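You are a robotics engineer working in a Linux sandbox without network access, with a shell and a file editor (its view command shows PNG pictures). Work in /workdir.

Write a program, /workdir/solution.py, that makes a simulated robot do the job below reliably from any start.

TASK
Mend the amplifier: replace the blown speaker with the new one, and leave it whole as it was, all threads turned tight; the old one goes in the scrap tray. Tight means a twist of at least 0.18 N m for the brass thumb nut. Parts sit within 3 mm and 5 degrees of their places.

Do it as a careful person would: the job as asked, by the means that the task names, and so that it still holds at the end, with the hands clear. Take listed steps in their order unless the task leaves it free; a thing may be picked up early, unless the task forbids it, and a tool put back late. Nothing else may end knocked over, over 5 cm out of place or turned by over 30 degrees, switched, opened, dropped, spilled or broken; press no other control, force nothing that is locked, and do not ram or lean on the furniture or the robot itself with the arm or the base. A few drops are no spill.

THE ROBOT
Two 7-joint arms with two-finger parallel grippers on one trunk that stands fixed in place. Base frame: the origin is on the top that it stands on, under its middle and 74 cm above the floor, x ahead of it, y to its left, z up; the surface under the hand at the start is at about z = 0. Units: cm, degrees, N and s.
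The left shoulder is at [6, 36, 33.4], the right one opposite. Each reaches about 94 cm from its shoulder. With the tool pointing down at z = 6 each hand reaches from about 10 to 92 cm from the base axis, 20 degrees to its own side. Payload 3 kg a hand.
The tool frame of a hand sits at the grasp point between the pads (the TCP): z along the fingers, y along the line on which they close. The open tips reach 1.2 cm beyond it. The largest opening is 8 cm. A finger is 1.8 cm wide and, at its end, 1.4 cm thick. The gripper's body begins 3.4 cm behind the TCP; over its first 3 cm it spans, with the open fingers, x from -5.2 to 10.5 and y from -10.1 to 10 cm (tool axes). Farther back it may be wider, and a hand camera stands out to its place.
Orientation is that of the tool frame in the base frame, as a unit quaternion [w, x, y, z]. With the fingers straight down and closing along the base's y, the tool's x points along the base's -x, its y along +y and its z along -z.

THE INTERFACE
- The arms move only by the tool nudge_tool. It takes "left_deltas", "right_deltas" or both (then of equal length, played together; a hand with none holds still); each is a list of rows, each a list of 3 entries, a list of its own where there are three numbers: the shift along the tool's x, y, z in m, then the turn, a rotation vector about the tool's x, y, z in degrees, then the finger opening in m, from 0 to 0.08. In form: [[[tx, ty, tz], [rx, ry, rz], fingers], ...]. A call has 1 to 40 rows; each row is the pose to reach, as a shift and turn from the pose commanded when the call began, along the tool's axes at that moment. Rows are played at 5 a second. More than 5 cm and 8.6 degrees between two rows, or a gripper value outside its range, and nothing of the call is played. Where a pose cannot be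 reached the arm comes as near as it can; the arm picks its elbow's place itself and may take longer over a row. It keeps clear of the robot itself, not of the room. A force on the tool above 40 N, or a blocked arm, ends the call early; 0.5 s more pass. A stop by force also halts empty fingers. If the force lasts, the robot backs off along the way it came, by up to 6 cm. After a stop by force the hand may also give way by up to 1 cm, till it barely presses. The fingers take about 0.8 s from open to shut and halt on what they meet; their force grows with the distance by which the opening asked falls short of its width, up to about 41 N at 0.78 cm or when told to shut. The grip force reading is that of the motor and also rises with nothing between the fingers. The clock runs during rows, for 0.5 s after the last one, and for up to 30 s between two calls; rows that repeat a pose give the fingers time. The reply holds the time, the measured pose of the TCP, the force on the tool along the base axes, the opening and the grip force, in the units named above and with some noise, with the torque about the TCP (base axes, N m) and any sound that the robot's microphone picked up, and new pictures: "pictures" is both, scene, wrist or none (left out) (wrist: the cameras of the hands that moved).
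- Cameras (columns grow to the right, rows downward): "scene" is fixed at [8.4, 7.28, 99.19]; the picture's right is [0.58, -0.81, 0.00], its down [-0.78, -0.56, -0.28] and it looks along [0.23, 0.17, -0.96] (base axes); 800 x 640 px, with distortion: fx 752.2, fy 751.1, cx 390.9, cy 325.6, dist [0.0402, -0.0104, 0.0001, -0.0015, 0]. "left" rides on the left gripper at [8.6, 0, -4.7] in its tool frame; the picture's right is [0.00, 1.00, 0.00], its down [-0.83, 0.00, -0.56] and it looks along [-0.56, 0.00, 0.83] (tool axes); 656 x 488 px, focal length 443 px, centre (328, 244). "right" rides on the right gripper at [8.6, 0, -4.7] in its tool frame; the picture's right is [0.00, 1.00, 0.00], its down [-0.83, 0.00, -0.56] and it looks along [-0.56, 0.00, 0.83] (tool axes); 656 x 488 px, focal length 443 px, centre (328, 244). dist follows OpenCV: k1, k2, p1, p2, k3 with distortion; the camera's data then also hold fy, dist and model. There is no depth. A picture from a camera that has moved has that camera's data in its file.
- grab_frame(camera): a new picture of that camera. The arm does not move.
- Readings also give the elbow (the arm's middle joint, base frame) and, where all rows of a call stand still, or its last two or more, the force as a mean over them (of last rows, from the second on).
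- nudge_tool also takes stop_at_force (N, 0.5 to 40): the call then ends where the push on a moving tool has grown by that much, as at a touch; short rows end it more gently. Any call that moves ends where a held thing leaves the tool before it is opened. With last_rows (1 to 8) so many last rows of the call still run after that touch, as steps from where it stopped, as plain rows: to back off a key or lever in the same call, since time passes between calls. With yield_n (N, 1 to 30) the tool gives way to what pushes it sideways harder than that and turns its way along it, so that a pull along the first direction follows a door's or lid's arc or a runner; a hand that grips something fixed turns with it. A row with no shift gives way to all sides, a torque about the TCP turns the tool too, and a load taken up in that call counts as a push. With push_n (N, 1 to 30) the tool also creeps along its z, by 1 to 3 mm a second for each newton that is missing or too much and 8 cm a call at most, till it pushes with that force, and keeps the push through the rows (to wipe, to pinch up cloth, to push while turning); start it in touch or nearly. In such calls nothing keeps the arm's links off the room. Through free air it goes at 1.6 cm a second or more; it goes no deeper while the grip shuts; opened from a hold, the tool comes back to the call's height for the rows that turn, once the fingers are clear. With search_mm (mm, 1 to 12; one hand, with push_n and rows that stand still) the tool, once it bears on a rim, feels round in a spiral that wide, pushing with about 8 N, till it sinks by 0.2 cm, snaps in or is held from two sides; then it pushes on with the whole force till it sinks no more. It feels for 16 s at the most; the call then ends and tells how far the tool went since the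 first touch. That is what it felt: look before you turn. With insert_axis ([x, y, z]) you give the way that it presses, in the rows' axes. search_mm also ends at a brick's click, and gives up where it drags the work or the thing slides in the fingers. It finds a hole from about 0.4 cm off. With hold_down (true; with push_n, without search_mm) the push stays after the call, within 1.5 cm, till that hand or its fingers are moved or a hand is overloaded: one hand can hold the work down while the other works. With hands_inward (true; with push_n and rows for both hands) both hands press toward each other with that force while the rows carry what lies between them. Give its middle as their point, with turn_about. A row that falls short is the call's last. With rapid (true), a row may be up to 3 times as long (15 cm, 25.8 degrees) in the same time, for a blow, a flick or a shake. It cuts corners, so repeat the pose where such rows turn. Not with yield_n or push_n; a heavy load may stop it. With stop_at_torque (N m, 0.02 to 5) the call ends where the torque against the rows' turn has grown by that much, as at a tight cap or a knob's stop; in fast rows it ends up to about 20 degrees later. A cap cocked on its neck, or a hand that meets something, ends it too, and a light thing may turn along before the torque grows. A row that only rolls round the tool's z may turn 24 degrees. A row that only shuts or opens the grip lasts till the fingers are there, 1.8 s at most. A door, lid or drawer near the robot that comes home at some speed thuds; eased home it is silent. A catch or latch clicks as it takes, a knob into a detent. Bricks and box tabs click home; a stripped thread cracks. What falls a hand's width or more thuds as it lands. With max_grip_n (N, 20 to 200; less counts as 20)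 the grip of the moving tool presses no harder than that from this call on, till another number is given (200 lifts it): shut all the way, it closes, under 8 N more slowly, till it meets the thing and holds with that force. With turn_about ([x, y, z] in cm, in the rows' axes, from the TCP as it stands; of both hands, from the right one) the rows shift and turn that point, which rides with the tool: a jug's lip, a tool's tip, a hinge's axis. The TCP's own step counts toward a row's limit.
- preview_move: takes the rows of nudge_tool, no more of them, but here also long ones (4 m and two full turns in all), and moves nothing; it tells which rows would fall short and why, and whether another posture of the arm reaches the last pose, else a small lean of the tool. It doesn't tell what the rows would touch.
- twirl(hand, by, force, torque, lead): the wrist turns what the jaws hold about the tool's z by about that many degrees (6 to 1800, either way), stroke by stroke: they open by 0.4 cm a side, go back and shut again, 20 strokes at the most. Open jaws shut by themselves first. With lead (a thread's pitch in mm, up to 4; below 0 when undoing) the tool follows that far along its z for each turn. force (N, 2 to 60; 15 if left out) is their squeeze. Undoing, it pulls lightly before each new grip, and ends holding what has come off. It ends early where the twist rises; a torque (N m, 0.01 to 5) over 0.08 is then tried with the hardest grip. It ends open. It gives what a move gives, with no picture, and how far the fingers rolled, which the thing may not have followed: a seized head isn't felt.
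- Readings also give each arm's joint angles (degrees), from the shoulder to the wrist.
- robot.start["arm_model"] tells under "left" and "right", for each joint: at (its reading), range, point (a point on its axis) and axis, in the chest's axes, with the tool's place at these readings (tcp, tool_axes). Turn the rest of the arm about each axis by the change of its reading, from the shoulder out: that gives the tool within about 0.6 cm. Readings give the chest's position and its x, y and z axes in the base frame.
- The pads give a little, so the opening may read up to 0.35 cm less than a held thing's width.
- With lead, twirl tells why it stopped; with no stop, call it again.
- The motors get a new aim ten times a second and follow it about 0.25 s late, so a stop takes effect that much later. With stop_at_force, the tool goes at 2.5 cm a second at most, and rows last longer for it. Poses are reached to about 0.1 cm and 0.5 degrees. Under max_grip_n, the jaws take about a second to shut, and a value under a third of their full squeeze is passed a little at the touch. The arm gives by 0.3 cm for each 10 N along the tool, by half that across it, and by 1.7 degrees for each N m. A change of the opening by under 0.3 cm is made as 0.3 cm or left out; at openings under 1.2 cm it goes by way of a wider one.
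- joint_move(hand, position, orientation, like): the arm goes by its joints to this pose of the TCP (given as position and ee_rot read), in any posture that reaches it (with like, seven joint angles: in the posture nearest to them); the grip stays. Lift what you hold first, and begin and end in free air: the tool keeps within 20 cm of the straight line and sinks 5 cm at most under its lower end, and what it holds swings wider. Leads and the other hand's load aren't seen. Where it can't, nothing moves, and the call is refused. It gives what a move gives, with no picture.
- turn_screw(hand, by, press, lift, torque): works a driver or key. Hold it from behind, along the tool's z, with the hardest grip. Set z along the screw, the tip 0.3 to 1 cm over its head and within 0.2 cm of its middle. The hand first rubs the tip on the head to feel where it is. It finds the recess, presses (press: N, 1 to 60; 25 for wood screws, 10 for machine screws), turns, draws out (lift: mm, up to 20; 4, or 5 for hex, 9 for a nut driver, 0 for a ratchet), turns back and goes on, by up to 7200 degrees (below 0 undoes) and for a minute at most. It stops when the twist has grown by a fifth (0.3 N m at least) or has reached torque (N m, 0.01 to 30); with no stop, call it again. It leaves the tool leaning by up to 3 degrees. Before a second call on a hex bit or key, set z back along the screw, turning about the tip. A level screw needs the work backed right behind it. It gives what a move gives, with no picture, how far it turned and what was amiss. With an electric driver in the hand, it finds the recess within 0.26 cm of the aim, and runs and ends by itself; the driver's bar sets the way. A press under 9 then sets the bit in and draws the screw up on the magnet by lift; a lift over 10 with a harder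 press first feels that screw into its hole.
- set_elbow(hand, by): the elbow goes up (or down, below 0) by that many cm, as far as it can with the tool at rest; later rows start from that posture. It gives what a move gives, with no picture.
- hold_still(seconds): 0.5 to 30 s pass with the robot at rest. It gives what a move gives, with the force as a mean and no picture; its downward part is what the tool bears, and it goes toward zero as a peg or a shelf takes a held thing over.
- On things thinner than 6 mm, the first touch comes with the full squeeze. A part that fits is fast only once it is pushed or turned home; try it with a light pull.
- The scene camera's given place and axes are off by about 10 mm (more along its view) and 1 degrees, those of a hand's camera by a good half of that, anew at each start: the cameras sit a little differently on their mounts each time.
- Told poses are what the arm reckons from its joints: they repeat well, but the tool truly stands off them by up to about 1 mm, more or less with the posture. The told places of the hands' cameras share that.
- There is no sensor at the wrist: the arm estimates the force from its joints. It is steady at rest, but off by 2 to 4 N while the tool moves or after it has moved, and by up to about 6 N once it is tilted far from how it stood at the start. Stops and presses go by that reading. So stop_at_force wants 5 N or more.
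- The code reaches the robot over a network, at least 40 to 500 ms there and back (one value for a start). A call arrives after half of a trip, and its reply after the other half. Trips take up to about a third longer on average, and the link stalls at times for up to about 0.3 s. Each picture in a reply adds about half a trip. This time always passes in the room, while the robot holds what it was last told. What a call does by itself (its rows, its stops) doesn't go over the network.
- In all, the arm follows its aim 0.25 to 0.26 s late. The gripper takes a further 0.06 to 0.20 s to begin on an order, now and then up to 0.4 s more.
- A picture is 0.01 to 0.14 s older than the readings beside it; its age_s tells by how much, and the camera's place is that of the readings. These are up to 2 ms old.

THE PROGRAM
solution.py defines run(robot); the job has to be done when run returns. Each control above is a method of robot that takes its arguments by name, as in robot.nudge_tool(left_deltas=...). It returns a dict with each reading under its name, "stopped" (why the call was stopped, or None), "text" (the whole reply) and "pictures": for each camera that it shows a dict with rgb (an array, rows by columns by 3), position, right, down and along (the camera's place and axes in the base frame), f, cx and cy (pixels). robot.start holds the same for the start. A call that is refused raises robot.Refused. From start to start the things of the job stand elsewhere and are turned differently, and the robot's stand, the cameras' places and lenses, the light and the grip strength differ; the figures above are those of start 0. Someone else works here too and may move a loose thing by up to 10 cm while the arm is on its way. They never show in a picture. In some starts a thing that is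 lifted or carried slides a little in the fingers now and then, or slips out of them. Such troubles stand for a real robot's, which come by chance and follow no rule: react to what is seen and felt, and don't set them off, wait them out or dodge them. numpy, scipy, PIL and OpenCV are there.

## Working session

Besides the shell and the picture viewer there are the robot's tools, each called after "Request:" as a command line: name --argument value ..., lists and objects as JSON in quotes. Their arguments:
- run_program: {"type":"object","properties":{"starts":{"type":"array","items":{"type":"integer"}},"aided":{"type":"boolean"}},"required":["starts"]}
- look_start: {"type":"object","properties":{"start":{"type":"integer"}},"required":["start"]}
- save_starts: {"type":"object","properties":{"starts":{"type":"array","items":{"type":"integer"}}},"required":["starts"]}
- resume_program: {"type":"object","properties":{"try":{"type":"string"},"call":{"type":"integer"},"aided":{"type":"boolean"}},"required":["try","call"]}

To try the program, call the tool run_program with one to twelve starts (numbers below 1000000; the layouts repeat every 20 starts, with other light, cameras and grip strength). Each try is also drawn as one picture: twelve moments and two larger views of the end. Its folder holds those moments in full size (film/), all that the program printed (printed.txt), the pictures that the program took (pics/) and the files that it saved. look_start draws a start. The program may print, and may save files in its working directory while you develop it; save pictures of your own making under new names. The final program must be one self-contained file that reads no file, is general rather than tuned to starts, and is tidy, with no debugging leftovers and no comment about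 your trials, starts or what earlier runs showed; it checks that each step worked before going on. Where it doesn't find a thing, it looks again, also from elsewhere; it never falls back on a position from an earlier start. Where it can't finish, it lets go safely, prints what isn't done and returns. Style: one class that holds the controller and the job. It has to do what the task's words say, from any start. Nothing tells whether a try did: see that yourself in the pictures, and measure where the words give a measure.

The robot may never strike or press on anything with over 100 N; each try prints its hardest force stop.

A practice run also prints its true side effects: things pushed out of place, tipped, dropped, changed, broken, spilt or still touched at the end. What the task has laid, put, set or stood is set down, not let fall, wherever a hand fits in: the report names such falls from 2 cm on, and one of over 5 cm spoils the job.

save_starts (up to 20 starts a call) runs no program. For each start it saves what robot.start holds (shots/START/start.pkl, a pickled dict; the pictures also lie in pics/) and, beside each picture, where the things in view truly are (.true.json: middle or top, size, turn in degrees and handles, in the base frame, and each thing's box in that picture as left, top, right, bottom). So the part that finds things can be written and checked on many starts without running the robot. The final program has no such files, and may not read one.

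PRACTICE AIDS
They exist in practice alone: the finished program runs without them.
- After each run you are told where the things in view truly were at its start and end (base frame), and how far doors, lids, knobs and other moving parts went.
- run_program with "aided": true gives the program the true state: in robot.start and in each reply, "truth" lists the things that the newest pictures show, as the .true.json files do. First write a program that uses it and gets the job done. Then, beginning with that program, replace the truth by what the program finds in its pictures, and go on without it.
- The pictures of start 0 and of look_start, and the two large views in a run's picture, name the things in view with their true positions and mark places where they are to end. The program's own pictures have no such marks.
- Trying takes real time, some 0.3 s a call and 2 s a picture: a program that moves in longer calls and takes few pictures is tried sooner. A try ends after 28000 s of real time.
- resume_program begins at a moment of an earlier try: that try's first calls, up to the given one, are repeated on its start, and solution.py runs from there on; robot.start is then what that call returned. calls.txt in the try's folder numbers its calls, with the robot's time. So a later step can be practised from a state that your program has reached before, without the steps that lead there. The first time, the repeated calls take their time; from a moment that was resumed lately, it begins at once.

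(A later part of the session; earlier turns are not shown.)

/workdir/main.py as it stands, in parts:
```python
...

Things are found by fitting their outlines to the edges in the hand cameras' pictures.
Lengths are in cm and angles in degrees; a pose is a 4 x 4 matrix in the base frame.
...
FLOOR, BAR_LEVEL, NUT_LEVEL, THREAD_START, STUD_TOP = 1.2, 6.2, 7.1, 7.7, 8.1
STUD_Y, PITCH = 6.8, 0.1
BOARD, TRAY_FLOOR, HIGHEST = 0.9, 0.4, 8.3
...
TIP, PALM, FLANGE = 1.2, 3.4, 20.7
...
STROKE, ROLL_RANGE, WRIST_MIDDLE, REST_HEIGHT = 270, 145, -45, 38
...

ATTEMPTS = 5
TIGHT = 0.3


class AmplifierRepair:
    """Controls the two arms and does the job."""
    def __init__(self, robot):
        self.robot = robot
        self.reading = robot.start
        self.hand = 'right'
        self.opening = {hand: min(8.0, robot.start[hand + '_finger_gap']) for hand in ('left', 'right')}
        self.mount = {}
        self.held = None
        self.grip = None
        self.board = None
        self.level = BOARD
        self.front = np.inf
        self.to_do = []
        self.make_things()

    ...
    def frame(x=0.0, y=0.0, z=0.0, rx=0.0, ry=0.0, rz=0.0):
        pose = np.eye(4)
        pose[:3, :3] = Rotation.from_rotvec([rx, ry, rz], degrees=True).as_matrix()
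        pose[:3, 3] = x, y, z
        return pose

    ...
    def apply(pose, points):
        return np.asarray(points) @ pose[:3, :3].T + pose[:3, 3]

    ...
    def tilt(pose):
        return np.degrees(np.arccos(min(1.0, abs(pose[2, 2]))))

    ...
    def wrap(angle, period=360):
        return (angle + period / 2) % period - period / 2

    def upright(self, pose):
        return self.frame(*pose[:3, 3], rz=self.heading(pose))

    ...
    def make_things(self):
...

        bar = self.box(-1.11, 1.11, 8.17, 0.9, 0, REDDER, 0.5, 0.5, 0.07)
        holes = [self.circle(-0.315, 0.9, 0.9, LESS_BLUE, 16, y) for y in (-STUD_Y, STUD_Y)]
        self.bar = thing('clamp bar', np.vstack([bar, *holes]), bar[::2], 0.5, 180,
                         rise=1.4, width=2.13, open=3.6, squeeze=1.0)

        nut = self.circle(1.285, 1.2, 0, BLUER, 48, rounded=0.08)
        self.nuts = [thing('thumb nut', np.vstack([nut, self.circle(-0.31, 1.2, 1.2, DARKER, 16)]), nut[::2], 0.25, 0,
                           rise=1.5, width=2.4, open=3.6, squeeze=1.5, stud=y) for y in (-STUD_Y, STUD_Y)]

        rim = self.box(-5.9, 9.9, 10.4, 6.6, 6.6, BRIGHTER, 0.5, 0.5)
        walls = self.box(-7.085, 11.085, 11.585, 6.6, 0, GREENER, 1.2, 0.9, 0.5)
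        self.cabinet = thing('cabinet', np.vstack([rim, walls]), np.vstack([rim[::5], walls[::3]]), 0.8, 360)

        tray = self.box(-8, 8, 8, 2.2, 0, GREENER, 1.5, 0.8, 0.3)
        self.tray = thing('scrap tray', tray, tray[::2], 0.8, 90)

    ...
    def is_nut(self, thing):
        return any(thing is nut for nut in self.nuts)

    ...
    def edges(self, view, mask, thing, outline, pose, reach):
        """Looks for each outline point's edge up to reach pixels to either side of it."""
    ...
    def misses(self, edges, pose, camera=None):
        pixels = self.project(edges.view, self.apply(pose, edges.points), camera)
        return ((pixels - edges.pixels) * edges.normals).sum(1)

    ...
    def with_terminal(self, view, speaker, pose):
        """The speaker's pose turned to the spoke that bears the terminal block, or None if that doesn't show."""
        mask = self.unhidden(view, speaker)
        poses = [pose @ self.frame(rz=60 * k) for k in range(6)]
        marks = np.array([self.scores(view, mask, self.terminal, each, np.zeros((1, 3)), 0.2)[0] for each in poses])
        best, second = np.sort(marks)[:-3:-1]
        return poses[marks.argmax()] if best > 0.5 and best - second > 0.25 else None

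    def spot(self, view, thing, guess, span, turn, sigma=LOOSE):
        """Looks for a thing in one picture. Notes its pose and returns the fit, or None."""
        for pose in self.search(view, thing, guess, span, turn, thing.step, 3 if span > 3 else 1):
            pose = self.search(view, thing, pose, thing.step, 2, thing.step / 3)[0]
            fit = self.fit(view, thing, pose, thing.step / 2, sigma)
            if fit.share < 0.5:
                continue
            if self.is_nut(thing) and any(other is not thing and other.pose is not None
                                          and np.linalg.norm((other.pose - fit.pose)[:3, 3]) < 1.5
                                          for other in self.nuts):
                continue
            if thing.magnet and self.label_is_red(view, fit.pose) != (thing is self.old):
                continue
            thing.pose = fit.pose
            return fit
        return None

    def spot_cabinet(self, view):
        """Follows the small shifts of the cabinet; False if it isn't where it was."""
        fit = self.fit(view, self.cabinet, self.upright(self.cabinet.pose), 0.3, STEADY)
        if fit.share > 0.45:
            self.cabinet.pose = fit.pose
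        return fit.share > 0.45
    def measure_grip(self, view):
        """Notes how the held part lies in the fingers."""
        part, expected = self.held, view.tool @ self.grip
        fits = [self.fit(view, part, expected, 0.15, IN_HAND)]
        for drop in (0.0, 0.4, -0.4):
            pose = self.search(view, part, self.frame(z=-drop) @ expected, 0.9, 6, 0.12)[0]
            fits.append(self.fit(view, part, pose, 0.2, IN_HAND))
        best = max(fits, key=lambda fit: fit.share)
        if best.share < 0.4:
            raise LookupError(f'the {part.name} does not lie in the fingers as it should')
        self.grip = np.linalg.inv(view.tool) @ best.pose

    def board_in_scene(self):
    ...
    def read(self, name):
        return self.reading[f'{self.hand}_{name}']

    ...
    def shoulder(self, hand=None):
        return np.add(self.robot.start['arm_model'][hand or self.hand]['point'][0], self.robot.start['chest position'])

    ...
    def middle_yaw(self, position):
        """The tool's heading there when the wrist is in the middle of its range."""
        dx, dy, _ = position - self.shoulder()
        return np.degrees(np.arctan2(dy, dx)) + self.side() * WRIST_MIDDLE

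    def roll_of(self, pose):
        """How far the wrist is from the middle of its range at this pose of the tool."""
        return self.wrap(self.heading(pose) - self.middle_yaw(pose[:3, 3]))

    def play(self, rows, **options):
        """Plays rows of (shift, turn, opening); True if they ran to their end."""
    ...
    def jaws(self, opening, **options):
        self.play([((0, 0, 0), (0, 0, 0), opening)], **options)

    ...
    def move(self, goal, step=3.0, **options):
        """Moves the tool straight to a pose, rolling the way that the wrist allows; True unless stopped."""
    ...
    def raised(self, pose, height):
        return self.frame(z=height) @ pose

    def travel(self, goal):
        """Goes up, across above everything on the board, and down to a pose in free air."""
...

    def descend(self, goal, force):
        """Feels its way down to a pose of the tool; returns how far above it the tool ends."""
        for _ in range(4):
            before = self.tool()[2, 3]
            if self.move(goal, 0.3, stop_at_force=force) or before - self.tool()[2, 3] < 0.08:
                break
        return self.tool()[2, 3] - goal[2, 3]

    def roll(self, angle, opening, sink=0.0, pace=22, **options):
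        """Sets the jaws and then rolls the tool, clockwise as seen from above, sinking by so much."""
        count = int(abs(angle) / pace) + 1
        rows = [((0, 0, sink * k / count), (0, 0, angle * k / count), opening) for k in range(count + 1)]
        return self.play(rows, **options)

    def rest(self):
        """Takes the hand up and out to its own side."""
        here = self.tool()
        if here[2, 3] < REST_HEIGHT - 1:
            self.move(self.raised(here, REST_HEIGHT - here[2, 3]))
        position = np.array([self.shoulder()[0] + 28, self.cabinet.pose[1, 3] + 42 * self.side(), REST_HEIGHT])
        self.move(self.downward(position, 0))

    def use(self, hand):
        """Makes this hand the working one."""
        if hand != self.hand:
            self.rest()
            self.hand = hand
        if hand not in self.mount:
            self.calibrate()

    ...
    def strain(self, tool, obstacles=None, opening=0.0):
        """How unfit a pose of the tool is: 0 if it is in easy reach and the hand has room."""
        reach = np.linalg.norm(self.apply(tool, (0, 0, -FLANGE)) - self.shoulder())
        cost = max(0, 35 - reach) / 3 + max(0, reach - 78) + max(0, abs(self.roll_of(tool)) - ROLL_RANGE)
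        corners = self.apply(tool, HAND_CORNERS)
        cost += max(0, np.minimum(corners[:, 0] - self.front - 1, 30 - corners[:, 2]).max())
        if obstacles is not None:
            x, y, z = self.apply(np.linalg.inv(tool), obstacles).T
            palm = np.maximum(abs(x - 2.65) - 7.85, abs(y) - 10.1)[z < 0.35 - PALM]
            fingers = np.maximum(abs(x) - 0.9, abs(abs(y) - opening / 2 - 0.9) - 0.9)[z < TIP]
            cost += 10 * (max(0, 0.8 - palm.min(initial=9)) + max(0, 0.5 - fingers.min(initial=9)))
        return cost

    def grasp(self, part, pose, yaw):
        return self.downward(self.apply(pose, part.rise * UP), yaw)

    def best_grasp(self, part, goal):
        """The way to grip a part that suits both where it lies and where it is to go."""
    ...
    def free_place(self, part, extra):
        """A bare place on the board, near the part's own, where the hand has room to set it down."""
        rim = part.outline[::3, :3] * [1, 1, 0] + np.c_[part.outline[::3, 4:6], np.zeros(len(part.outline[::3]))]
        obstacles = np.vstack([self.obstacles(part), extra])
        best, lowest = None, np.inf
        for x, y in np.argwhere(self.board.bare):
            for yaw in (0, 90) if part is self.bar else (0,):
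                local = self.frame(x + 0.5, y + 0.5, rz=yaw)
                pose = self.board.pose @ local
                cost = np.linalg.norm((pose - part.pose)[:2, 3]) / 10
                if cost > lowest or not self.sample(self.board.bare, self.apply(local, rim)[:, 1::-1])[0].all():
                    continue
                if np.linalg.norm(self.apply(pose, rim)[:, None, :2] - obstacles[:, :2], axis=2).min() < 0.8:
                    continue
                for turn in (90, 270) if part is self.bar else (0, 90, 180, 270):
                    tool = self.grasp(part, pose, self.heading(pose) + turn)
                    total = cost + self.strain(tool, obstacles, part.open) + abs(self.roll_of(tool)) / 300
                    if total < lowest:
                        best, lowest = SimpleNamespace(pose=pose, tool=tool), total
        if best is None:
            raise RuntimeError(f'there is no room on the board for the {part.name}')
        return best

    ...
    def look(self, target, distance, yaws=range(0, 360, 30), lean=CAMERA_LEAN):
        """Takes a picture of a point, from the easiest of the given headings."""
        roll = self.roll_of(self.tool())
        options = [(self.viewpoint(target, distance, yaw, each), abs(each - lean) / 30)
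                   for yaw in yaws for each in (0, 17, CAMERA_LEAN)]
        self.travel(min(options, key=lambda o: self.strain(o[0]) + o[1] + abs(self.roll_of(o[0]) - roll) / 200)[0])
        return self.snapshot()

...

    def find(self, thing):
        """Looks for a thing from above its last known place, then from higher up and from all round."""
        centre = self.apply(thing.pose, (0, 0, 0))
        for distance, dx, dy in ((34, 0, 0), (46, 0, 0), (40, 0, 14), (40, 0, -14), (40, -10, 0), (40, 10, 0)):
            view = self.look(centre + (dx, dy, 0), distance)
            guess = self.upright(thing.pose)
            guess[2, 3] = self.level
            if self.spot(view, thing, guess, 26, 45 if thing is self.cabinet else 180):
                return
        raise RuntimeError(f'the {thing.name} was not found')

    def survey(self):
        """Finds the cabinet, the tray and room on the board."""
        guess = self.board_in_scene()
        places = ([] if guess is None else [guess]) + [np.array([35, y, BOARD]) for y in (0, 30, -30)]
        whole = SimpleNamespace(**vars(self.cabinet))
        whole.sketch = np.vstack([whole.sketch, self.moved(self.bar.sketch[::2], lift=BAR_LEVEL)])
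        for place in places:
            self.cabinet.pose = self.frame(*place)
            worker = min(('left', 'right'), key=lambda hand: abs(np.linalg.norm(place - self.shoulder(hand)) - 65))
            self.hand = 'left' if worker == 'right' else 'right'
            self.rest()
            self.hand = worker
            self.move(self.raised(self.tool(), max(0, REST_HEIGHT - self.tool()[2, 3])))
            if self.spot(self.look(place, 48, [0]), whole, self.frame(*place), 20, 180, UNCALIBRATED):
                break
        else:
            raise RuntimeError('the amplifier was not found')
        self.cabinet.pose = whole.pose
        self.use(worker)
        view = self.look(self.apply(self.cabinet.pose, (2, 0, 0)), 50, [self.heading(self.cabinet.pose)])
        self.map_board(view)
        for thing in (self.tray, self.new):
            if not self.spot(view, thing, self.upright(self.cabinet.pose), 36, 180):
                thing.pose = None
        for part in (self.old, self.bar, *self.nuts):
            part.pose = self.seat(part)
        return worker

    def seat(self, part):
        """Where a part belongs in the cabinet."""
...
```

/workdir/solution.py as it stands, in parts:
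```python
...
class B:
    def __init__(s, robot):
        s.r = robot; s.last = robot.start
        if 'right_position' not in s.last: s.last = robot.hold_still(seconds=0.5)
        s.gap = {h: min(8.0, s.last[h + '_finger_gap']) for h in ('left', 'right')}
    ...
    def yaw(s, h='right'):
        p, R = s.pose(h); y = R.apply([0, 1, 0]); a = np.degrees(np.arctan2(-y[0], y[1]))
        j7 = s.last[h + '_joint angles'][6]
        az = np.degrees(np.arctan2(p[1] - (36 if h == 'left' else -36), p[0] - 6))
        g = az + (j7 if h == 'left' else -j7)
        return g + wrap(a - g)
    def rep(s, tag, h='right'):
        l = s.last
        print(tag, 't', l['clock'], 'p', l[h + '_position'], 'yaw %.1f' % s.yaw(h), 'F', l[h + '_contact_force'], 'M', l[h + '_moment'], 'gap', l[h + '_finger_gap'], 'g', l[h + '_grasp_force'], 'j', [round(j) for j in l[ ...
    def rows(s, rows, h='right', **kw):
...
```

```bash
cd /workdir; python - <<'EOF'
s=open('main.py').read()
# terminal in spot, find with unknown pose
s=s.replace("""            thing.pose = fit.pose
            return fit
        return None
""","""            thing.pose = fit.pose
            if thing is self.new and turn > 30:
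                turned = self.with_terminal(view, thing, fit.pose)
                if turned is None:
                    return None
                thing.pose = turned
            return fit
        return None
""")
a=s.index("    def find(self, thing):"); b=s.index("    def survey(self):")
s=s[:a]+'''    def find(self, thing):
        """Looks for a thing from above its last known place, then from higher up and from all round."""
        for distance, dx, dy in ((34, 0, 0), (46, 0, 0), (40, 0, 16), (40, 0, -16), (40, -10, 0), (28, 0, 0)):
            guess = self.upright(self.cabinet.pose if thing.pose is None else thing.pose)
            guess[2, 3] = self.level
            view = self.look(guess[:3, 3] + (dx, dy, 0), distance)
            if self.spot(view, thing, guess, 30, 45 if thing is self.cabinet else 180):
                return
        raise RuntimeError(f'the {thing.name} was not found')

'''+s[b:]
s=s.replace("""        for thing in (self.tray, self.new):
            if not self.spot(view, thing, self.upright(self.cabinet.pose), 36, 180):
                thing.pose = None
        for part in (self.old, self.bar, *self.nuts):
            part.pose = self.seat(part)
        return worker
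""","""        for thing in (self.tray, self.new):
            self.spot(view, thing, self.upright(self.cabinet.pose), 36, 180)
        for thing in (self.tray, self.new):
            if thing.pose is None:
                self.find(thing)
        for part in (self.old, self.bar, *self.nuts):
            part.pose = self.seat(part)
""")
s=s.replace("""        self.grip = np.linalg.inv(view.tool) @ best.pose
""","""        self.grip = np.linalg.inv(view.tool) @ (self.upright(best.pose) if self.tilt(best.pose) < 2 else best.pose)
""")
s=s.replace("""        rim = part.outline[::3, :3] * [1, 1, 0] + np.c_[part.outline[::3, 4:6], np.zeros(len(part.outline[::3]))]
""","""        rim = np.c_[part.sketch[:, :2] + 0.4 * part.sketch[:, 4:6], np.zeros(len(part.sketch))]
""")
s=s.replace("abs(abs(y) - opening / 2 - 0.9) - 0.9)[z < TIP]","abs(abs(y) - opening / 2 - 0.8) - 0.8)[z < TIP]")
s=s.replace("for turn in (90, 270) if part is self.bar else (0, 90, 180, 270):","for turn in (90, 270) if part is self.bar else range(0, 360, 30):")
s=s.replace('''    def descend(self, goal, force):
        """Feels its way down to a pose of the tool; returns how far above it the tool ends."""
        for _ in range(4):
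            before = self.tool()[2, 3]
            if self.move(goal, 0.3, stop_at_force=force) or before - self.tool()[2, 3] < 0.08:
                break
        return self.tool()[2, 3] - goal[2, 3]
''','''    def feel(self, goal, force):
        """Moves slowly up or down to a pose while the way is free; returns how far short the tool ends."""
        for _ in range(4):
            before = self.tool()[2, 3]
            if self.move(goal, 0.4, stop_at_force=force) or abs(before - self.tool()[2, 3]) < 0.08:
                break
        return abs(self.tool()[2, 3] - goal[2, 3])
''')
s=s.replace("ATTEMPTS = 5\nTIGHT = 0.3\n","""HOVER, ATTEMPTS, TIGHT = 6.0, 5, 0.3
# Offsets (x, y) to try when a hole does not slip over its stud.
OFFSETS = [(0, 0), (0, 0)] + [(radius * np.cos(angle), radius * np.sin(angle)) for radius, count in ((0.13, 6), (0.26, 10))
                              for angle in np.linspace(0, 2 * np.pi, count, endpoint=False)]
""")
s+='''
    def misfit(self, part):
        """How far a part is from its seat: sideways, in height, turned and tilted."""
        error = np.linalg.inv(self.seat(part)) @ part.pose
        turn = self.wrap(self.heading(error), 180 if part is self.bar else 360) if part.period else 0
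        return np.array([np.hypot(*error[:2, 3]), abs(error[2, 3]), abs(turn), self.tilt(error)])

    def is_seated(self, part):
        return (self.misfit(part) < (0.25, 0.3, 3.5, 4)).all()

    def is_scrapped(self):
        return (abs((np.linalg.inv(self.tray.pose) @ self.old.pose)[:3, 3]) < (2.6, 2.6, 1.2)).all()

    # ------------------------------------------------------------------ handling parts

    def resting(self, part):
        """The part's pose, upright and on the surface that it evidently stands on."""
        pose = self.upright(part.pose)
        levels = np.array([self.level, self.level - BOARD, self.seat(part)[2, 3]])
        if abs(levels - pose[2, 3]).min() < 0.3:
            pose[2, 3] = levels[abs(levels - pose[2, 3]).argmin()]
        return pose

    def approach(self, part, goal):
        """Brings the open hand above a part that is seen to be there; returns the pose to grip it in."""
        self.opening[self.hand] = part.open
        for _ in range(ATTEMPTS):
            part.pose = expected = self.resting(part)
            tool = self.best_grasp(part, goal)
            self.travel(self.raised(tool, HOVER))
            if self.spot(self.snapshot(), part, expected, 1.5, 10):
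                part.pose = self.resting(part)
                if np.linalg.norm((part.pose - expected)[:3, 3]) < 1.0:
                    return self.grasp(part, part.pose, self.heading(part.pose @ np.linalg.inv(expected) @ tool))
            self.find(part)
        raise LookupError(f'the {part.name} does not show clearly from close by')

    def close_round(self, part, tool):
        """Lowers the open fingers round a part and shuts them."""
        self.move(self.raised(tool, 2.5))
        if self.feel(tool, 8) < 0.35:
            self.jaws(part.squeeze)
            if abs(self.read('finger_gap') - part.width) < 0.3:
                return
            self.jaws(part.open)
        self.move(self.raised(self.tool(), HOVER))
        raise LookupError(f'the fingers missed the {part.name}')

    def lift(self, part):
        """Lifts the part that the fingers have shut on clear of where it was."""
        self.held, self.grip = part, np.linalg.inv(self.tool()) @ part.pose
        if self.feel(self.raised(self.tool(), 2.8), 14) > 0.5:
            self.release()
            raise LookupError(f'the {part.name} is stuck')

    def pick(self, part, goal):
        if self.held is not part:
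            self.close_round(part, self.approach(part, goal))
            self.lift(part)

    def release(self):
        """Opens the fingers, rises and returns a picture of the part."""
        part, self.held = self.held, None
        part.pose = self.tool() @ self.grip
        self.jaws(part.width + 1.1)
        self.move(self.raised(self.tool(), HOVER), 1.5)
        return self.snapshot()

    def carry(self, goal):
        """Brings the held part to a pose and looks how it lies in the fingers; returns the picture."""
        self.travel(goal @ np.linalg.inv(self.grip))
        view = self.snapshot()
        self.measure_grip(view)
        return view

    def set_down(self, goal):
        """Lowers the held part till it stands, and lets go; False if it meets something on the way."""
        tool = goal @ np.linalg.inv(self.grip)
        self.move(self.raised(tool, 1.2), 1.5)
        if self.feel(self.raised(tool, -0.5), 7) > 0.95:
            self.move(self.raised(self.tool(), HOVER))
            return False
        part = self.held
        view = self.release()
        if not self.spot(view, part, self.upright(part.pose), 1.5, 10):
            self.find(part)
        return True

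    def facing(self, goal, heading):
        """A round part's goal, turned so that the hand which holds it has this heading."""
        return goal @ self.frame(rz=heading - self.heading(goal @ np.linalg.inv(self.grip)))

    def park(self, part):
        """Sets the held part down on its free place on the board."""
        goal = part.place.pose
        if part is not self.bar or abs(self.roll_of(goal @ np.linalg.inv(self.grip))) > ROLL_RANGE:
            goal = self.facing(goal, self.heading(part.place.tool))
        self.carry(self.raised(goal, 3))
        if not self.set_down(goal):
            part.place = self.free_place(part, self.apply(goal, part.outline[:, :3]))
            raise LookupError(f'something is in the way of the {part.name}')

    def line_up(self, part, height):
        """Holds a part above its seat and measures both in one picture; returns the seat."""
        for _ in range(3):
            if self.spot_cabinet(self.carry(self.raised(self.turned_seat(part), height))):
                return self.turned_seat(part)
            self.find(self.cabinet)
        raise LookupError('the cabinet does not show clearly from close by')

    def turned_seat(self, part):
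        seat = self.upright(self.seat(part))
        if self.is_nut(part):
            return self.facing(seat, self.middle_yaw(seat[:3, 3]) + 70)
        return seat

    # ------------------------------------------------------------------ threads

    def thread_holds(self, nut):
        """Pulls lightly at the gripped nut to feel whether it is on the thread."""
        start, pulled = self.tool()[2, 3], 0
        for pull in (0.3, 0.15, 0.15, 0.15):
            pulled += pull
            self.play([((0, 0, -pull), (0, 0, 0), nut.squeeze)] * 2)
            if self.tool()[2, 3] - start > 0.2:
                return False
            if self.read('contact_force')[2] < -5:
                break
        self.play([((0, 0, pulled), (0, 0, 0), nut.squeeze)])
        return True

    def on_stud(self, nut, level, roll):
        """The pose of the tool round a nut whose foot is at this level of its stud."""
        foot = self.cabinet.pose @ self.frame(0, nut.stud, level)
        return self.grasp(nut, foot, self.middle_yaw(foot[:3, 3]) + roll)

    def regrip(self, nut, level, roll):
        """Opens the fingers and rolls them round the nut to the start of a stroke."""
        tool = self.on_stud(nut, level, roll)
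        self.roll(self.roll_of(self.tool()) - roll, nut.open)
        if not self.move(tool):
            raise LookupError('the hand was stopped at the nut')

    def reach_nut(self, nut, roll):
        """Brings the open fingers round a nut on its stud; returns the level of the nut's foot."""
        self.opening[self.hand] = nut.open
        for _ in range(3):
            self.travel(self.raised(self.on_stud(nut, NUT_LEVEL, roll), 5))
            view = self.snapshot()
            if self.spot_cabinet(view) and self.spot(view, nut, self.seat(nut), 0.8, 0) and self.misfit(nut)[0] < 0.5:
                level = np.clip((np.linalg.inv(self.cabinet.pose) @ nut.pose)[2, 3], NUT_LEVEL, THREAD_START)
                if self.feel(self.on_stud(nut, level, roll), 8) < 0.35:
                    return level
            self.find(self.cabinet)
        raise LookupError('the fingers could not be brought round the nut')

    def unscrew(self, nut):
        level = self.reach_nut(nut, -STROKE / 2)
        for _ in range(16):
            self.roll(-STROKE, nut.squeeze, -PITCH * STROKE / 360)
            if abs(self.read('finger_gap') - nut.width) > 0.3:
                break
            if not self.thread_holds(nut):
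                nut.on_stud = False
                nut.pose = self.upright(self.tool() @ self.frame(z=nut.rise, ry=180))
                return self.lift(nut)
            level = min(THREAD_START, level + PITCH * STROKE / 360)
            self.regrip(nut, level, -STROKE / 2)
        self.jaws(nut.open)
        raise LookupError('the nut did not come off')

    def start_on_stud(self, nut):
        """Slips the held nut over its stud and turns it till the thread has taken it."""
        for dx, dy in OFFSETS:
            seat = self.line_up(nut, 3.5)
            tool = self.frame(dx, dy, THREAD_START - NUT_LEVEL) @ seat @ np.linalg.inv(self.grip)
            self.move(self.raised(tool, 1.3), 1.0)
            self.move(self.raised(tool, 0.65), 0.3)
            self.move(self.raised(tool, -0.08), 0.15)
            if self.tool()[2, 3] - tool[2, 3] < 0.27:
                self.roll(180, nut.squeeze, PITCH / 2)
                if self.thread_holds(nut):
                    self.held, nut.on_stud = None, True
                    return
                self.roll(-200, nut.squeeze)
            self.feel(self.raised(self.tool(), 1.5), 12)
        raise LookupError('the nut did not find its thread')

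    def run_down(self, nut, level, strokes):
        """Turns a nut on by strokes, as long as it goes easily; returns its level."""
        for _ in range(strokes):
            self.regrip(nut, level, STROKE / 2)
            sink = min(PITCH * STROKE / 360, level - NUT_LEVEL)
            level -= sink
            if not self.roll(STROKE, nut.squeeze, sink, stop_at_torque=0.35):
                break
        return level

    def twist(self, nut, level):
        """Turns a nut slowly till it resists; returns the twist that it bears."""
        self.regrip(nut, level, 30)
        free = self.read('moment')[2]
        if self.roll(75, nut.squeeze, pace=2.5, stop_at_torque=TIGHT):
            return 0.0
        return self.read('moment')[2] - free

    def tighten(self, nut, level):
        for _ in range(12):
            if level > NUT_LEVEL + 0.12:
                level = self.run_down(nut, level, int((level - NUT_LEVEL) / PITCH * 360 / STROKE))
            if self.twist(nut, level) > 0.22:
                return self.leave(nut)
            level = self.run_down(nut, level, 1)
        self.leave(nut)
        raise LookupError('the nut did not come tight')

    def leave(self, nut):
        self.jaws(nut.open)
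        self.move(self.raised(self.tool(), 4), 1.5)
        nut.pose = self.seat(nut)

    # ------------------------------------------------------------------ the job

    def plan_places(self):
        taken = self.apply(self.raised(self.tray.pose, TRAY_FLOOR), self.old.outline[:, :3])
        for part in (self.bar, *self.nuts):
            part.place = self.free_place(part, taken)
            taken = np.vstack([taken, self.apply(part.place.pose, part.outline[:, :3])])

    def take_off_nut(self, nut):
        if nut.on_stud:
            self.unscrew(nut)
        self.pick(nut, nut.place.pose)
        self.park(nut)

    def take_off_bar(self):
        self.pick(self.bar, self.bar.place.pose)
        self.park(self.bar)

    def scrap_old(self):
        def in_tray():
            return self.frame(*self.tray.pose[:2, 3], self.level + TRAY_FLOOR, rz=heading)

        heading = self.heading(self.old.pose)
        self.pick(self.old, in_tray())
        away = (self.tool()[:3, 0] * 5)[:2]
        if not self.spot(self.carry(self.frame(*away, 11) @ in_tray()), self.tray, self.upright(self.tray.pose), 2.9, 8):
            self.find(self.tray)
        self.carry(self.raised(in_tray(), 4))
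        if not self.set_down(in_tray()) or not self.is_scrapped():
            raise LookupError('the blown speaker does not stand in the tray')

    def fit_part(self, part):
        """Puts the new speaker on its seat, or the clamp bar over the studs."""
        self.pick(part, self.seat(part))
        foot = FLOOR if part is self.new else BAR_LEVEL
        for dx, dy in OFFSETS[:8]:
            seat = self.line_up(part, HIGHEST + 2 - foot)
            tool = self.frame(dx, dy) @ seat @ np.linalg.inv(self.grip)
            meeting = 1.0 if part is self.new else STUD_TOP - foot
            self.feel(self.raised(tool, meeting + 1.2), 10)
            self.move(self.raised(tool, meeting + 0.35), 0.3)
            if self.feel(self.raised(tool, -0.25), 11) < 0.55:
                view = self.release()
                if self.spot_cabinet(view) and self.spot(view, part, self.seat(part), 1.5, 10) and self.is_seated(part):
                    return
                raise LookupError(f'the {part.name} does not sit right')
            self.feel(self.raised(tool, meeting + 1.2), 14)
        raise LookupError(f'the {part.name} does not go down')

    def fit_new(self):
        self.use(min(('left', 'right'), key=lambda hand: abs(
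            np.linalg.norm(self.new.pose[:3, 3] - self.shoulder(hand)) - 55)))
        if self.held is None:
            self.find(self.new)
        self.fit_part(self.new)

    def fit_bar(self):
        self.use(self.worker)
        self.fit_part(self.bar)

    def fit_nut(self, nut):
        if not nut.on_stud:
            self.pick(nut, self.seat(nut))
            self.start_on_stud(nut)
            self.run_down(nut, THREAD_START - PITCH / 2, 5)
            self.leave(nut)

    def tighten_nut(self, nut):
        self.tighten(nut, self.reach_nut(nut, 30))

    def attempt(self, step, *arguments):
        """Does a step, and does it again when something went amiss."""
        for _ in range(ATTEMPTS):
            try:
                return step(*arguments)
            except LookupError as trouble:
                print(f'{str(trouble).capitalize()}.')
        raise RuntimeError('a step failed again and again')

    def let_go(self):
        """Sets down what the hand holds, or opens it, and takes the hand away."""
        try:
            if self.held is not None:
                self.held.place = self.free_place(self.held, np.empty((0, 3)))
                self.park(self.held)
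        except (LookupError, RuntimeError):
            pass
        self.held = None
        self.jaws(min(8.0, self.read('finger_gap') + 1.1))

    def mend(self):
        first, second = self.nuts
        self.to_do = [
            ('find the amplifier', self.survey),
            ('find room for the parts', self.plan_places),
            ('take off the first nut', self.take_off_nut, first),
            ('take off the second nut', self.take_off_nut, second),
            ('take off the clamp bar', self.take_off_bar),
            ('put the blown speaker in the tray', self.scrap_old),
            ('fit the new speaker', self.fit_new),
            ('fit the clamp bar', self.fit_bar),
            ('fit the second nut', self.fit_nut, second),
            ('fit the first nut', self.fit_nut, first),
            ('tighten the first nut', self.tighten_nut, first),
            ('tighten the second nut', self.tighten_nut, second),
            ('check the first nut', self.tighten_nut, first),
        ]
        try:
            while self.to_do:
                self.attempt(*self.to_do[0][1:])
                self.to_do.pop(0)
            print('The amplifier is mended.')
        except (RuntimeError, self.robot.Refused) as trouble:
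            print(f'Stopped: {trouble}. Not done: {"; ".join(step[0] for step in self.to_do)}.')
            self.let_go()
        self.rest()


def run(robot):
    AmplifierRepair(robot).mend()
'''
s=s.replace("squeeze=1.5, stud=y)","squeeze=1.5, stud=y, on_stud=True)")
s=s.replace("def on_stud(self, nut, level, roll)","def round_nut(self, nut, level, roll)").replace("self.on_stud(nut","self.round_nut(nut")
s=s.replace("""            worker = min(('left', 'right'), key=lambda hand: abs(np.linalg.norm(place - self.shoulder(hand)) - 65))
            self.hand = 'left' if worker == 'right' else 'right'
            self.rest()
            self.hand = worker
""","""            self.worker = min(('left', 'right'), key=lambda hand: abs(np.linalg.norm(place - self.shoulder(hand)) - 65))
            self.hand = 'left' if self.worker == 'right' else 'right'
            self.rest()
            self.hand = self.worker
""").replace("self.use(worker)","self.use(self.worker)").replace("        self.hand = 'right'\n        self.opening","        self.hand = self.worker = 'right'\n        self.opening")
# things compare by identity
open('main.py','w').write(s)
EOF
cat > dev/wrap.py <<'EOF'

# ---------------- development wrapper (not in the final file)
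import pickle as _pk, time as _tm, traceback as _tb, zlib as _z
np.set_printoptions(precision=2, suppress=True, linewidth=200)
class _Spy:
    def __init__(s, r): s.r = r; s.start = r.start; s.Refused = r.Refused; s.log = []; s.n = 0; s.views = []
    def __getattr__(s, name):
        f = getattr(s.r, name)
        def g(**k):
            out = f(**k); s.n += 1
            extra = [l for l in out['text'].split('\n') if l and not l.startswith(('left_', 'right_', 'chest', 'clock'))]
            h = 'left' if 'left_deltas' in k or k.get('hand') == 'left' else 'right'
            o = {a: b for a, b in k.items() if 'deltas' not in a}
            if h + '_position' in out:
                s.log.append('%d t=%.1f %s %s n=%d %s p=%s F=%s M=%s gap=%s g=%s j=%s el=%s %s' % (s.n, out['clock'], h[0], name[:5], len(k.get(h + '_deltas', [])), o, out[h + '_position'], out[h + '_contact_force'], out[h + '_moment'], out[h + '_finger_gap'], out[h + '_grasp_force'], [round(j) for j in out[h + '_joint angles']], [round(e) for e in out[h + '_elbow']], ' | '.join(extra)[:400]))
            return out
        return g
def _ps(T):
    if T is None: return 'None'
    return '%s%s' % (T[:3, 3], Rotation.from_matrix(T[:3, :3]).as_euler('xyz', degrees=True).round(1))
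class _Dev(AmplifierRepair):
    def say(s, *a): s.robot.log.append('   # ' + ' '.join(str(x) for x in a))
    def snapshot(s):
        v = super().snapshot(); p = s.reading['pictures'][s.hand]
        s.robot.views.append(dict(n=s.robot.n, hand=s.hand, pic={k: x for k, x in p.items() if k != 'rgb'}, png=cv2.imencode('.jpg', p['rgb'], [1, 97, cv2.IMWRITE_JPEG_SAMPLING_FACTOR, cv2.IMWRITE_JPEG_SAMPLING_FACTOR_444])[1], tool=v.tool, gap=v.gap, mount=s.mount.get(s.hand, np.zeros(6)).copy(), held=s.held and s.held.name, grip=s.grip, level=s.level, truth=s.reading.get('truth'),
            poses={k: t.pose for k, t in dict(cab=s.cabinet, tray=s.tray, bar=s.bar, old=s.old, new=s.new, n0=s.nuts[0], n1=s.nuts[1]).items()}))
        if s.reading.get('truth'): s.say('truth', [(t['name'][:7], t['centre'], t['yaw'], t['tilt']) for t in s.reading['truth'] if 'centre' in t and t['name'][:5] in ('brass', 'clamp', 'blown', 'new s', 'pract')])
        return v
    def fit(s, *a):
        f = super().fit(*a); s._f = f; s._sh = getattr(s, '_sh', []) + ['%.2f/%d' % (f.share, f.edges.seen)]; return f
    def spot(s, view, thing, *a):
        s._sh = []; r = super().spot(view, thing, *a); s.say('spot', thing.name, bool(r), _ps(s._f.pose if not r else thing.pose), s._sh); return r
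    def spot_cabinet(s, view):
        s._sh = []; r = super().spot_cabinet(view); s.say('cab', r, _ps(s._f.pose), s._sh); return r
    def measure_grip(s, view):
        s._sh = []
        try: super().measure_grip(view)
        finally: s.say('grip', s.held.name, _ps(s.grip @ s.frame(ry=180)), s._sh)
    def solve_mount(s, S):
        super().solve_mount(S); s.say('mount', s.mount[s.hand], _ps(s.cabinet.pose), [round(float(np.median(abs(s.misses(e, s.cabinet.pose, e.view.told @ s.frame(*s.mount[s.hand]))))), 2) for e in S])
    def misfit(s, part):
        r = super().misfit(part); s.say('misfit', part.name, r); return r
    def twist(s, *a):
        r = super().twist(*a); s.say('twist', r, s.read('finger_gap')); return r
    def attempt(s, step, *a):
        def logged(*a):
            s.say('STEP', step.__name__, s.robot.n)
            try: return step(*a)
            except Exception as e: s.say('TROUBLE', repr(e)); print('at call', s.robot.n, step.__name__, end=': '); raise
        return super().attempt(logged, *a)
def run(robot):
    spy = _Spy(robot); job = _Dev(spy); t = _tm.process_time()
    try:
        job.mend()
        _after(job)
    except Exception: print(_tb.format_exc()[-900:])
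    finally:
        open('log.txt', 'w').write('\n'.join(spy.log)); _pk.dump(spy.views, open('views.pkl', 'wb')); print('cpu', round(_tm.process_time() - t))
def _after(job): pass
EOF
cat > dev/build.sh <<'EOF'
cd /workdir; cat main.py dev/wrap.py $1 > solution.py; python -c "import ast;ast.parse(open('solution.py').read())"; python -m pyflakes main.py 2>/dev/null
EOF
sh dev/build.sh; grep -n "in self.nuts" main.py; wc -l main.py
```

```text
154:        return any(thing is nut for nut in self.nuts)
314:                                          for other in self.nuts):
975 main.py
```

Request:
run_program --starts '[0,3]' --aided true

```text
start 0: the program ran to its end; ended at 1484 s after 758 calls; force stops 3, the hardest at 40 N; side effects: none; picture: runs/014_start0/film.png
truly, at the start (base frame, cm): new speaker middle [39.3, 47.1, 3.4], turned -1.0 degrees; clamp bar middle [30.0, 19.0, 7.6], turned -90.0 degrees; brass thumb nut middle [30.0, 25.8, 8.6], turned -90.0 degrees; brass thumb nut middle [30.0, 12.2, 8.6], turned -90.0 degrees; blown speaker middle [30.4, 19.0, 4.6], turned -90.0 degrees; scrap tray top [37.0, -3.2, 1.3], turned -90.0 degrees; speaker change leaflet middle [59.5, 20.1, 13.3], turned -90.0 degrees; scrap tray middle [37.0, -3.2, 2.0], turned -90.0 degrees; practice amplifier cabinet middle [32.6, 19.0, 4.9], turned -90.0 degrees; blue pedal lead middle [31.4, 65.3, 0.4]; amplifier work board middle [32.0, 19.0, 0.5], turned -90.0 degrees; red pedal lead middle [31.4, 73.7, 0.4]; blue patch plug middle [20.5, 63.2, 0.7], turned -90.0 degrees; blue patch plug middle [20.5, 67.4, 0.7], turned -90.0 degrees; drum pad set volume knob middle [81.1, -7.0, 8.4], turned to 0.0 degrees (shut 0.0, open 270.0); red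 patch plug middle [20.5, 71.6, 0.7], turned -90.0 degrees
truly, at the end (base frame, cm): new speaker middle [30.4, 18.3, 4.6], turned -92.0 degrees; clamp bar middle [30.0, 18.5, 7.6], turned -91.0 degrees; brass thumb nut middle [30.1, 25.2, 8.8], turned 45.0 degrees; brass thumb nut middle [30.0, 11.6, 8.6], turned 88.0 degrees; blown speaker middle [37.4, -3.2, 3.8], turned -90.0 degrees; scrap tray top [37.0, -3.1, 1.3], turned -90.0 degrees; yellow pedal lead middle [31.4, -27.3, 0.4]; blue pedal lead middle [31.4, 65.3, 0.4]; yellow patch plug middle [20.5, -25.2, 0.7], turned -90.0 degrees; blue patch plug middle [20.5, 63.2, 0.7], turned -90.0 degrees; green pedal lead middle [31.4, -35.7, 0.4]; yellow patch plug middle [20.5, -29.4, 0.7], turned -90.0 degrees; blue patch plug middle [20.5, 67.4, 0.7], turned -90.0 degrees; red pedal lead middle [31.4, 73.7, 0.4]; green patch plug middle [20.5, -33.6, 0.7], turned -90.0 degrees; scrap tray middle [37.0, -3.1, 2.0], turned -90.0 degrees
truly, parts that move: drum pad set volume knob turns from 0 (shut) to 270 (open) degrees: 0 at the start, 0 to 0 on the way, 0 at the end
at call 136 take_off_nut: Something is in the way of the thumb nut.
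at call 217 fit_new: The new speaker does not sit right.
at call 238 fit_new: The cabinet does not show clearly from close by.
at call 250 fit_new: The cabinet does not show clearly from close by.
at call 447 tighten_nut: The nut did not come tight.
at call 524 tighten_nut: The nut did not come tight.
at call 601 tighten_nut: The nut did not come tight.
at call 678 tighten_nut: The nut did not come tight.
at call 755 tighten_nut: The nut did not come tight.
Stopped: a step failed again and again. Not done: tighten the first nut; tighten the second nut; check the first nut.
cpu 41

start 3: the program ran to its end; ended at 1392 s after 692 calls; force stops 0; side effects: none; picture: runs/014_start3/film.png
truly, at the start (base frame, cm): new speaker middle [39.3, 43.8, 3.4], turned -96.0 degrees; clamp bar middle [30.0, 19.0, 7.6], turned -90.0 degrees; brass thumb nut middle [30.0, 25.8, 8.6], turned -90.0 degrees; brass thumb nut middle [30.0, 12.2, 8.6], turned -90.0 degrees; blown speaker middle [30.4, 19.0, 4.6], turned -90.0 degrees; scrap tray top [37.0, -3.2, 1.3], turned -90.0 degrees; speaker change leaflet middle [60.9, 18.6, 13.3], turned -89.0 degrees; scrap tray middle [37.0, -3.2, 2.0], turned -90.0 degrees; drum pad set volume knob middle [81.1, -7.0, 8.4], turned to 0.0 degrees (shut 0.0, open 270.0); blue pedal lead middle [31.4, 65.3, 0.4]; practice amplifier cabinet middle [32.7, 19.0, 4.9], turned -90.0 degrees; drum pad set power switch middle [80.6, -22.0, 9.0], turned to -0.0 degrees (shut 0.0, open 36.0); amplifier work board middle [32.0, 19.0, 0.5], turned -90.0 degrees
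truly, at the end (base frame, cm): new speaker middle [30.3, 18.6, 4.6], turned -90.0 degrees; clamp bar middle [29.8, 18.7, 7.6], turned -91.0 degrees; brass thumb nut middle [29.9, 25.5, 8.8], turned 44.0 degrees; brass thumb nut middle [29.8, 11.9, 8.6], turned 91.0 degrees; blown speaker middle [37.5, -3.1, 3.8], turned -90.0 degrees; scrap tray top [37.0, -3.2, 1.3], turned -90.0 degrees; blue pedal lead middle [31.4, 65.3, 0.4]; yellow pedal lead middle [31.4, -27.3, 0.4]; blue patch plug middle [20.5, 63.2, 0.7], turned -90.0 degrees; green pedal lead middle [31.4, -35.7, 0.4]; red pedal lead middle [31.4, 73.7, 0.4]; blue patch plug middle [20.5, 67.4, 0.7], turned -90.0 degrees; scrap tray middle [37.0, -3.2, 2.0], turned -90.0 degrees
truly, parts that move: drum pad set volume knob turns from 0 (shut) to 270 (open) degrees: 0 at the start, 0 to 0 on the way, 0 at the end; drum pad set power switch turns from 0 (shut) to 36 (open) degrees: -0 at the start, -0 to -0 on the way, -0 at the end
at call 129 take_off_nut: Something is in the way of the thumb nut.
at call 381 tighten_nut: The nut did not come tight.
at call 458 tighten_nut: The nut did not come tight.
at call 535 tighten_nut: The nut did not come tight.
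at call 612 tighten_nut: The nut did not come tight.
at call 689 tighten_nut: The nut did not come tight.
Stopped: a step failed again and again. Not done: tighten the first nut; tighten the second nut; check the first nut.
cpu 23
```

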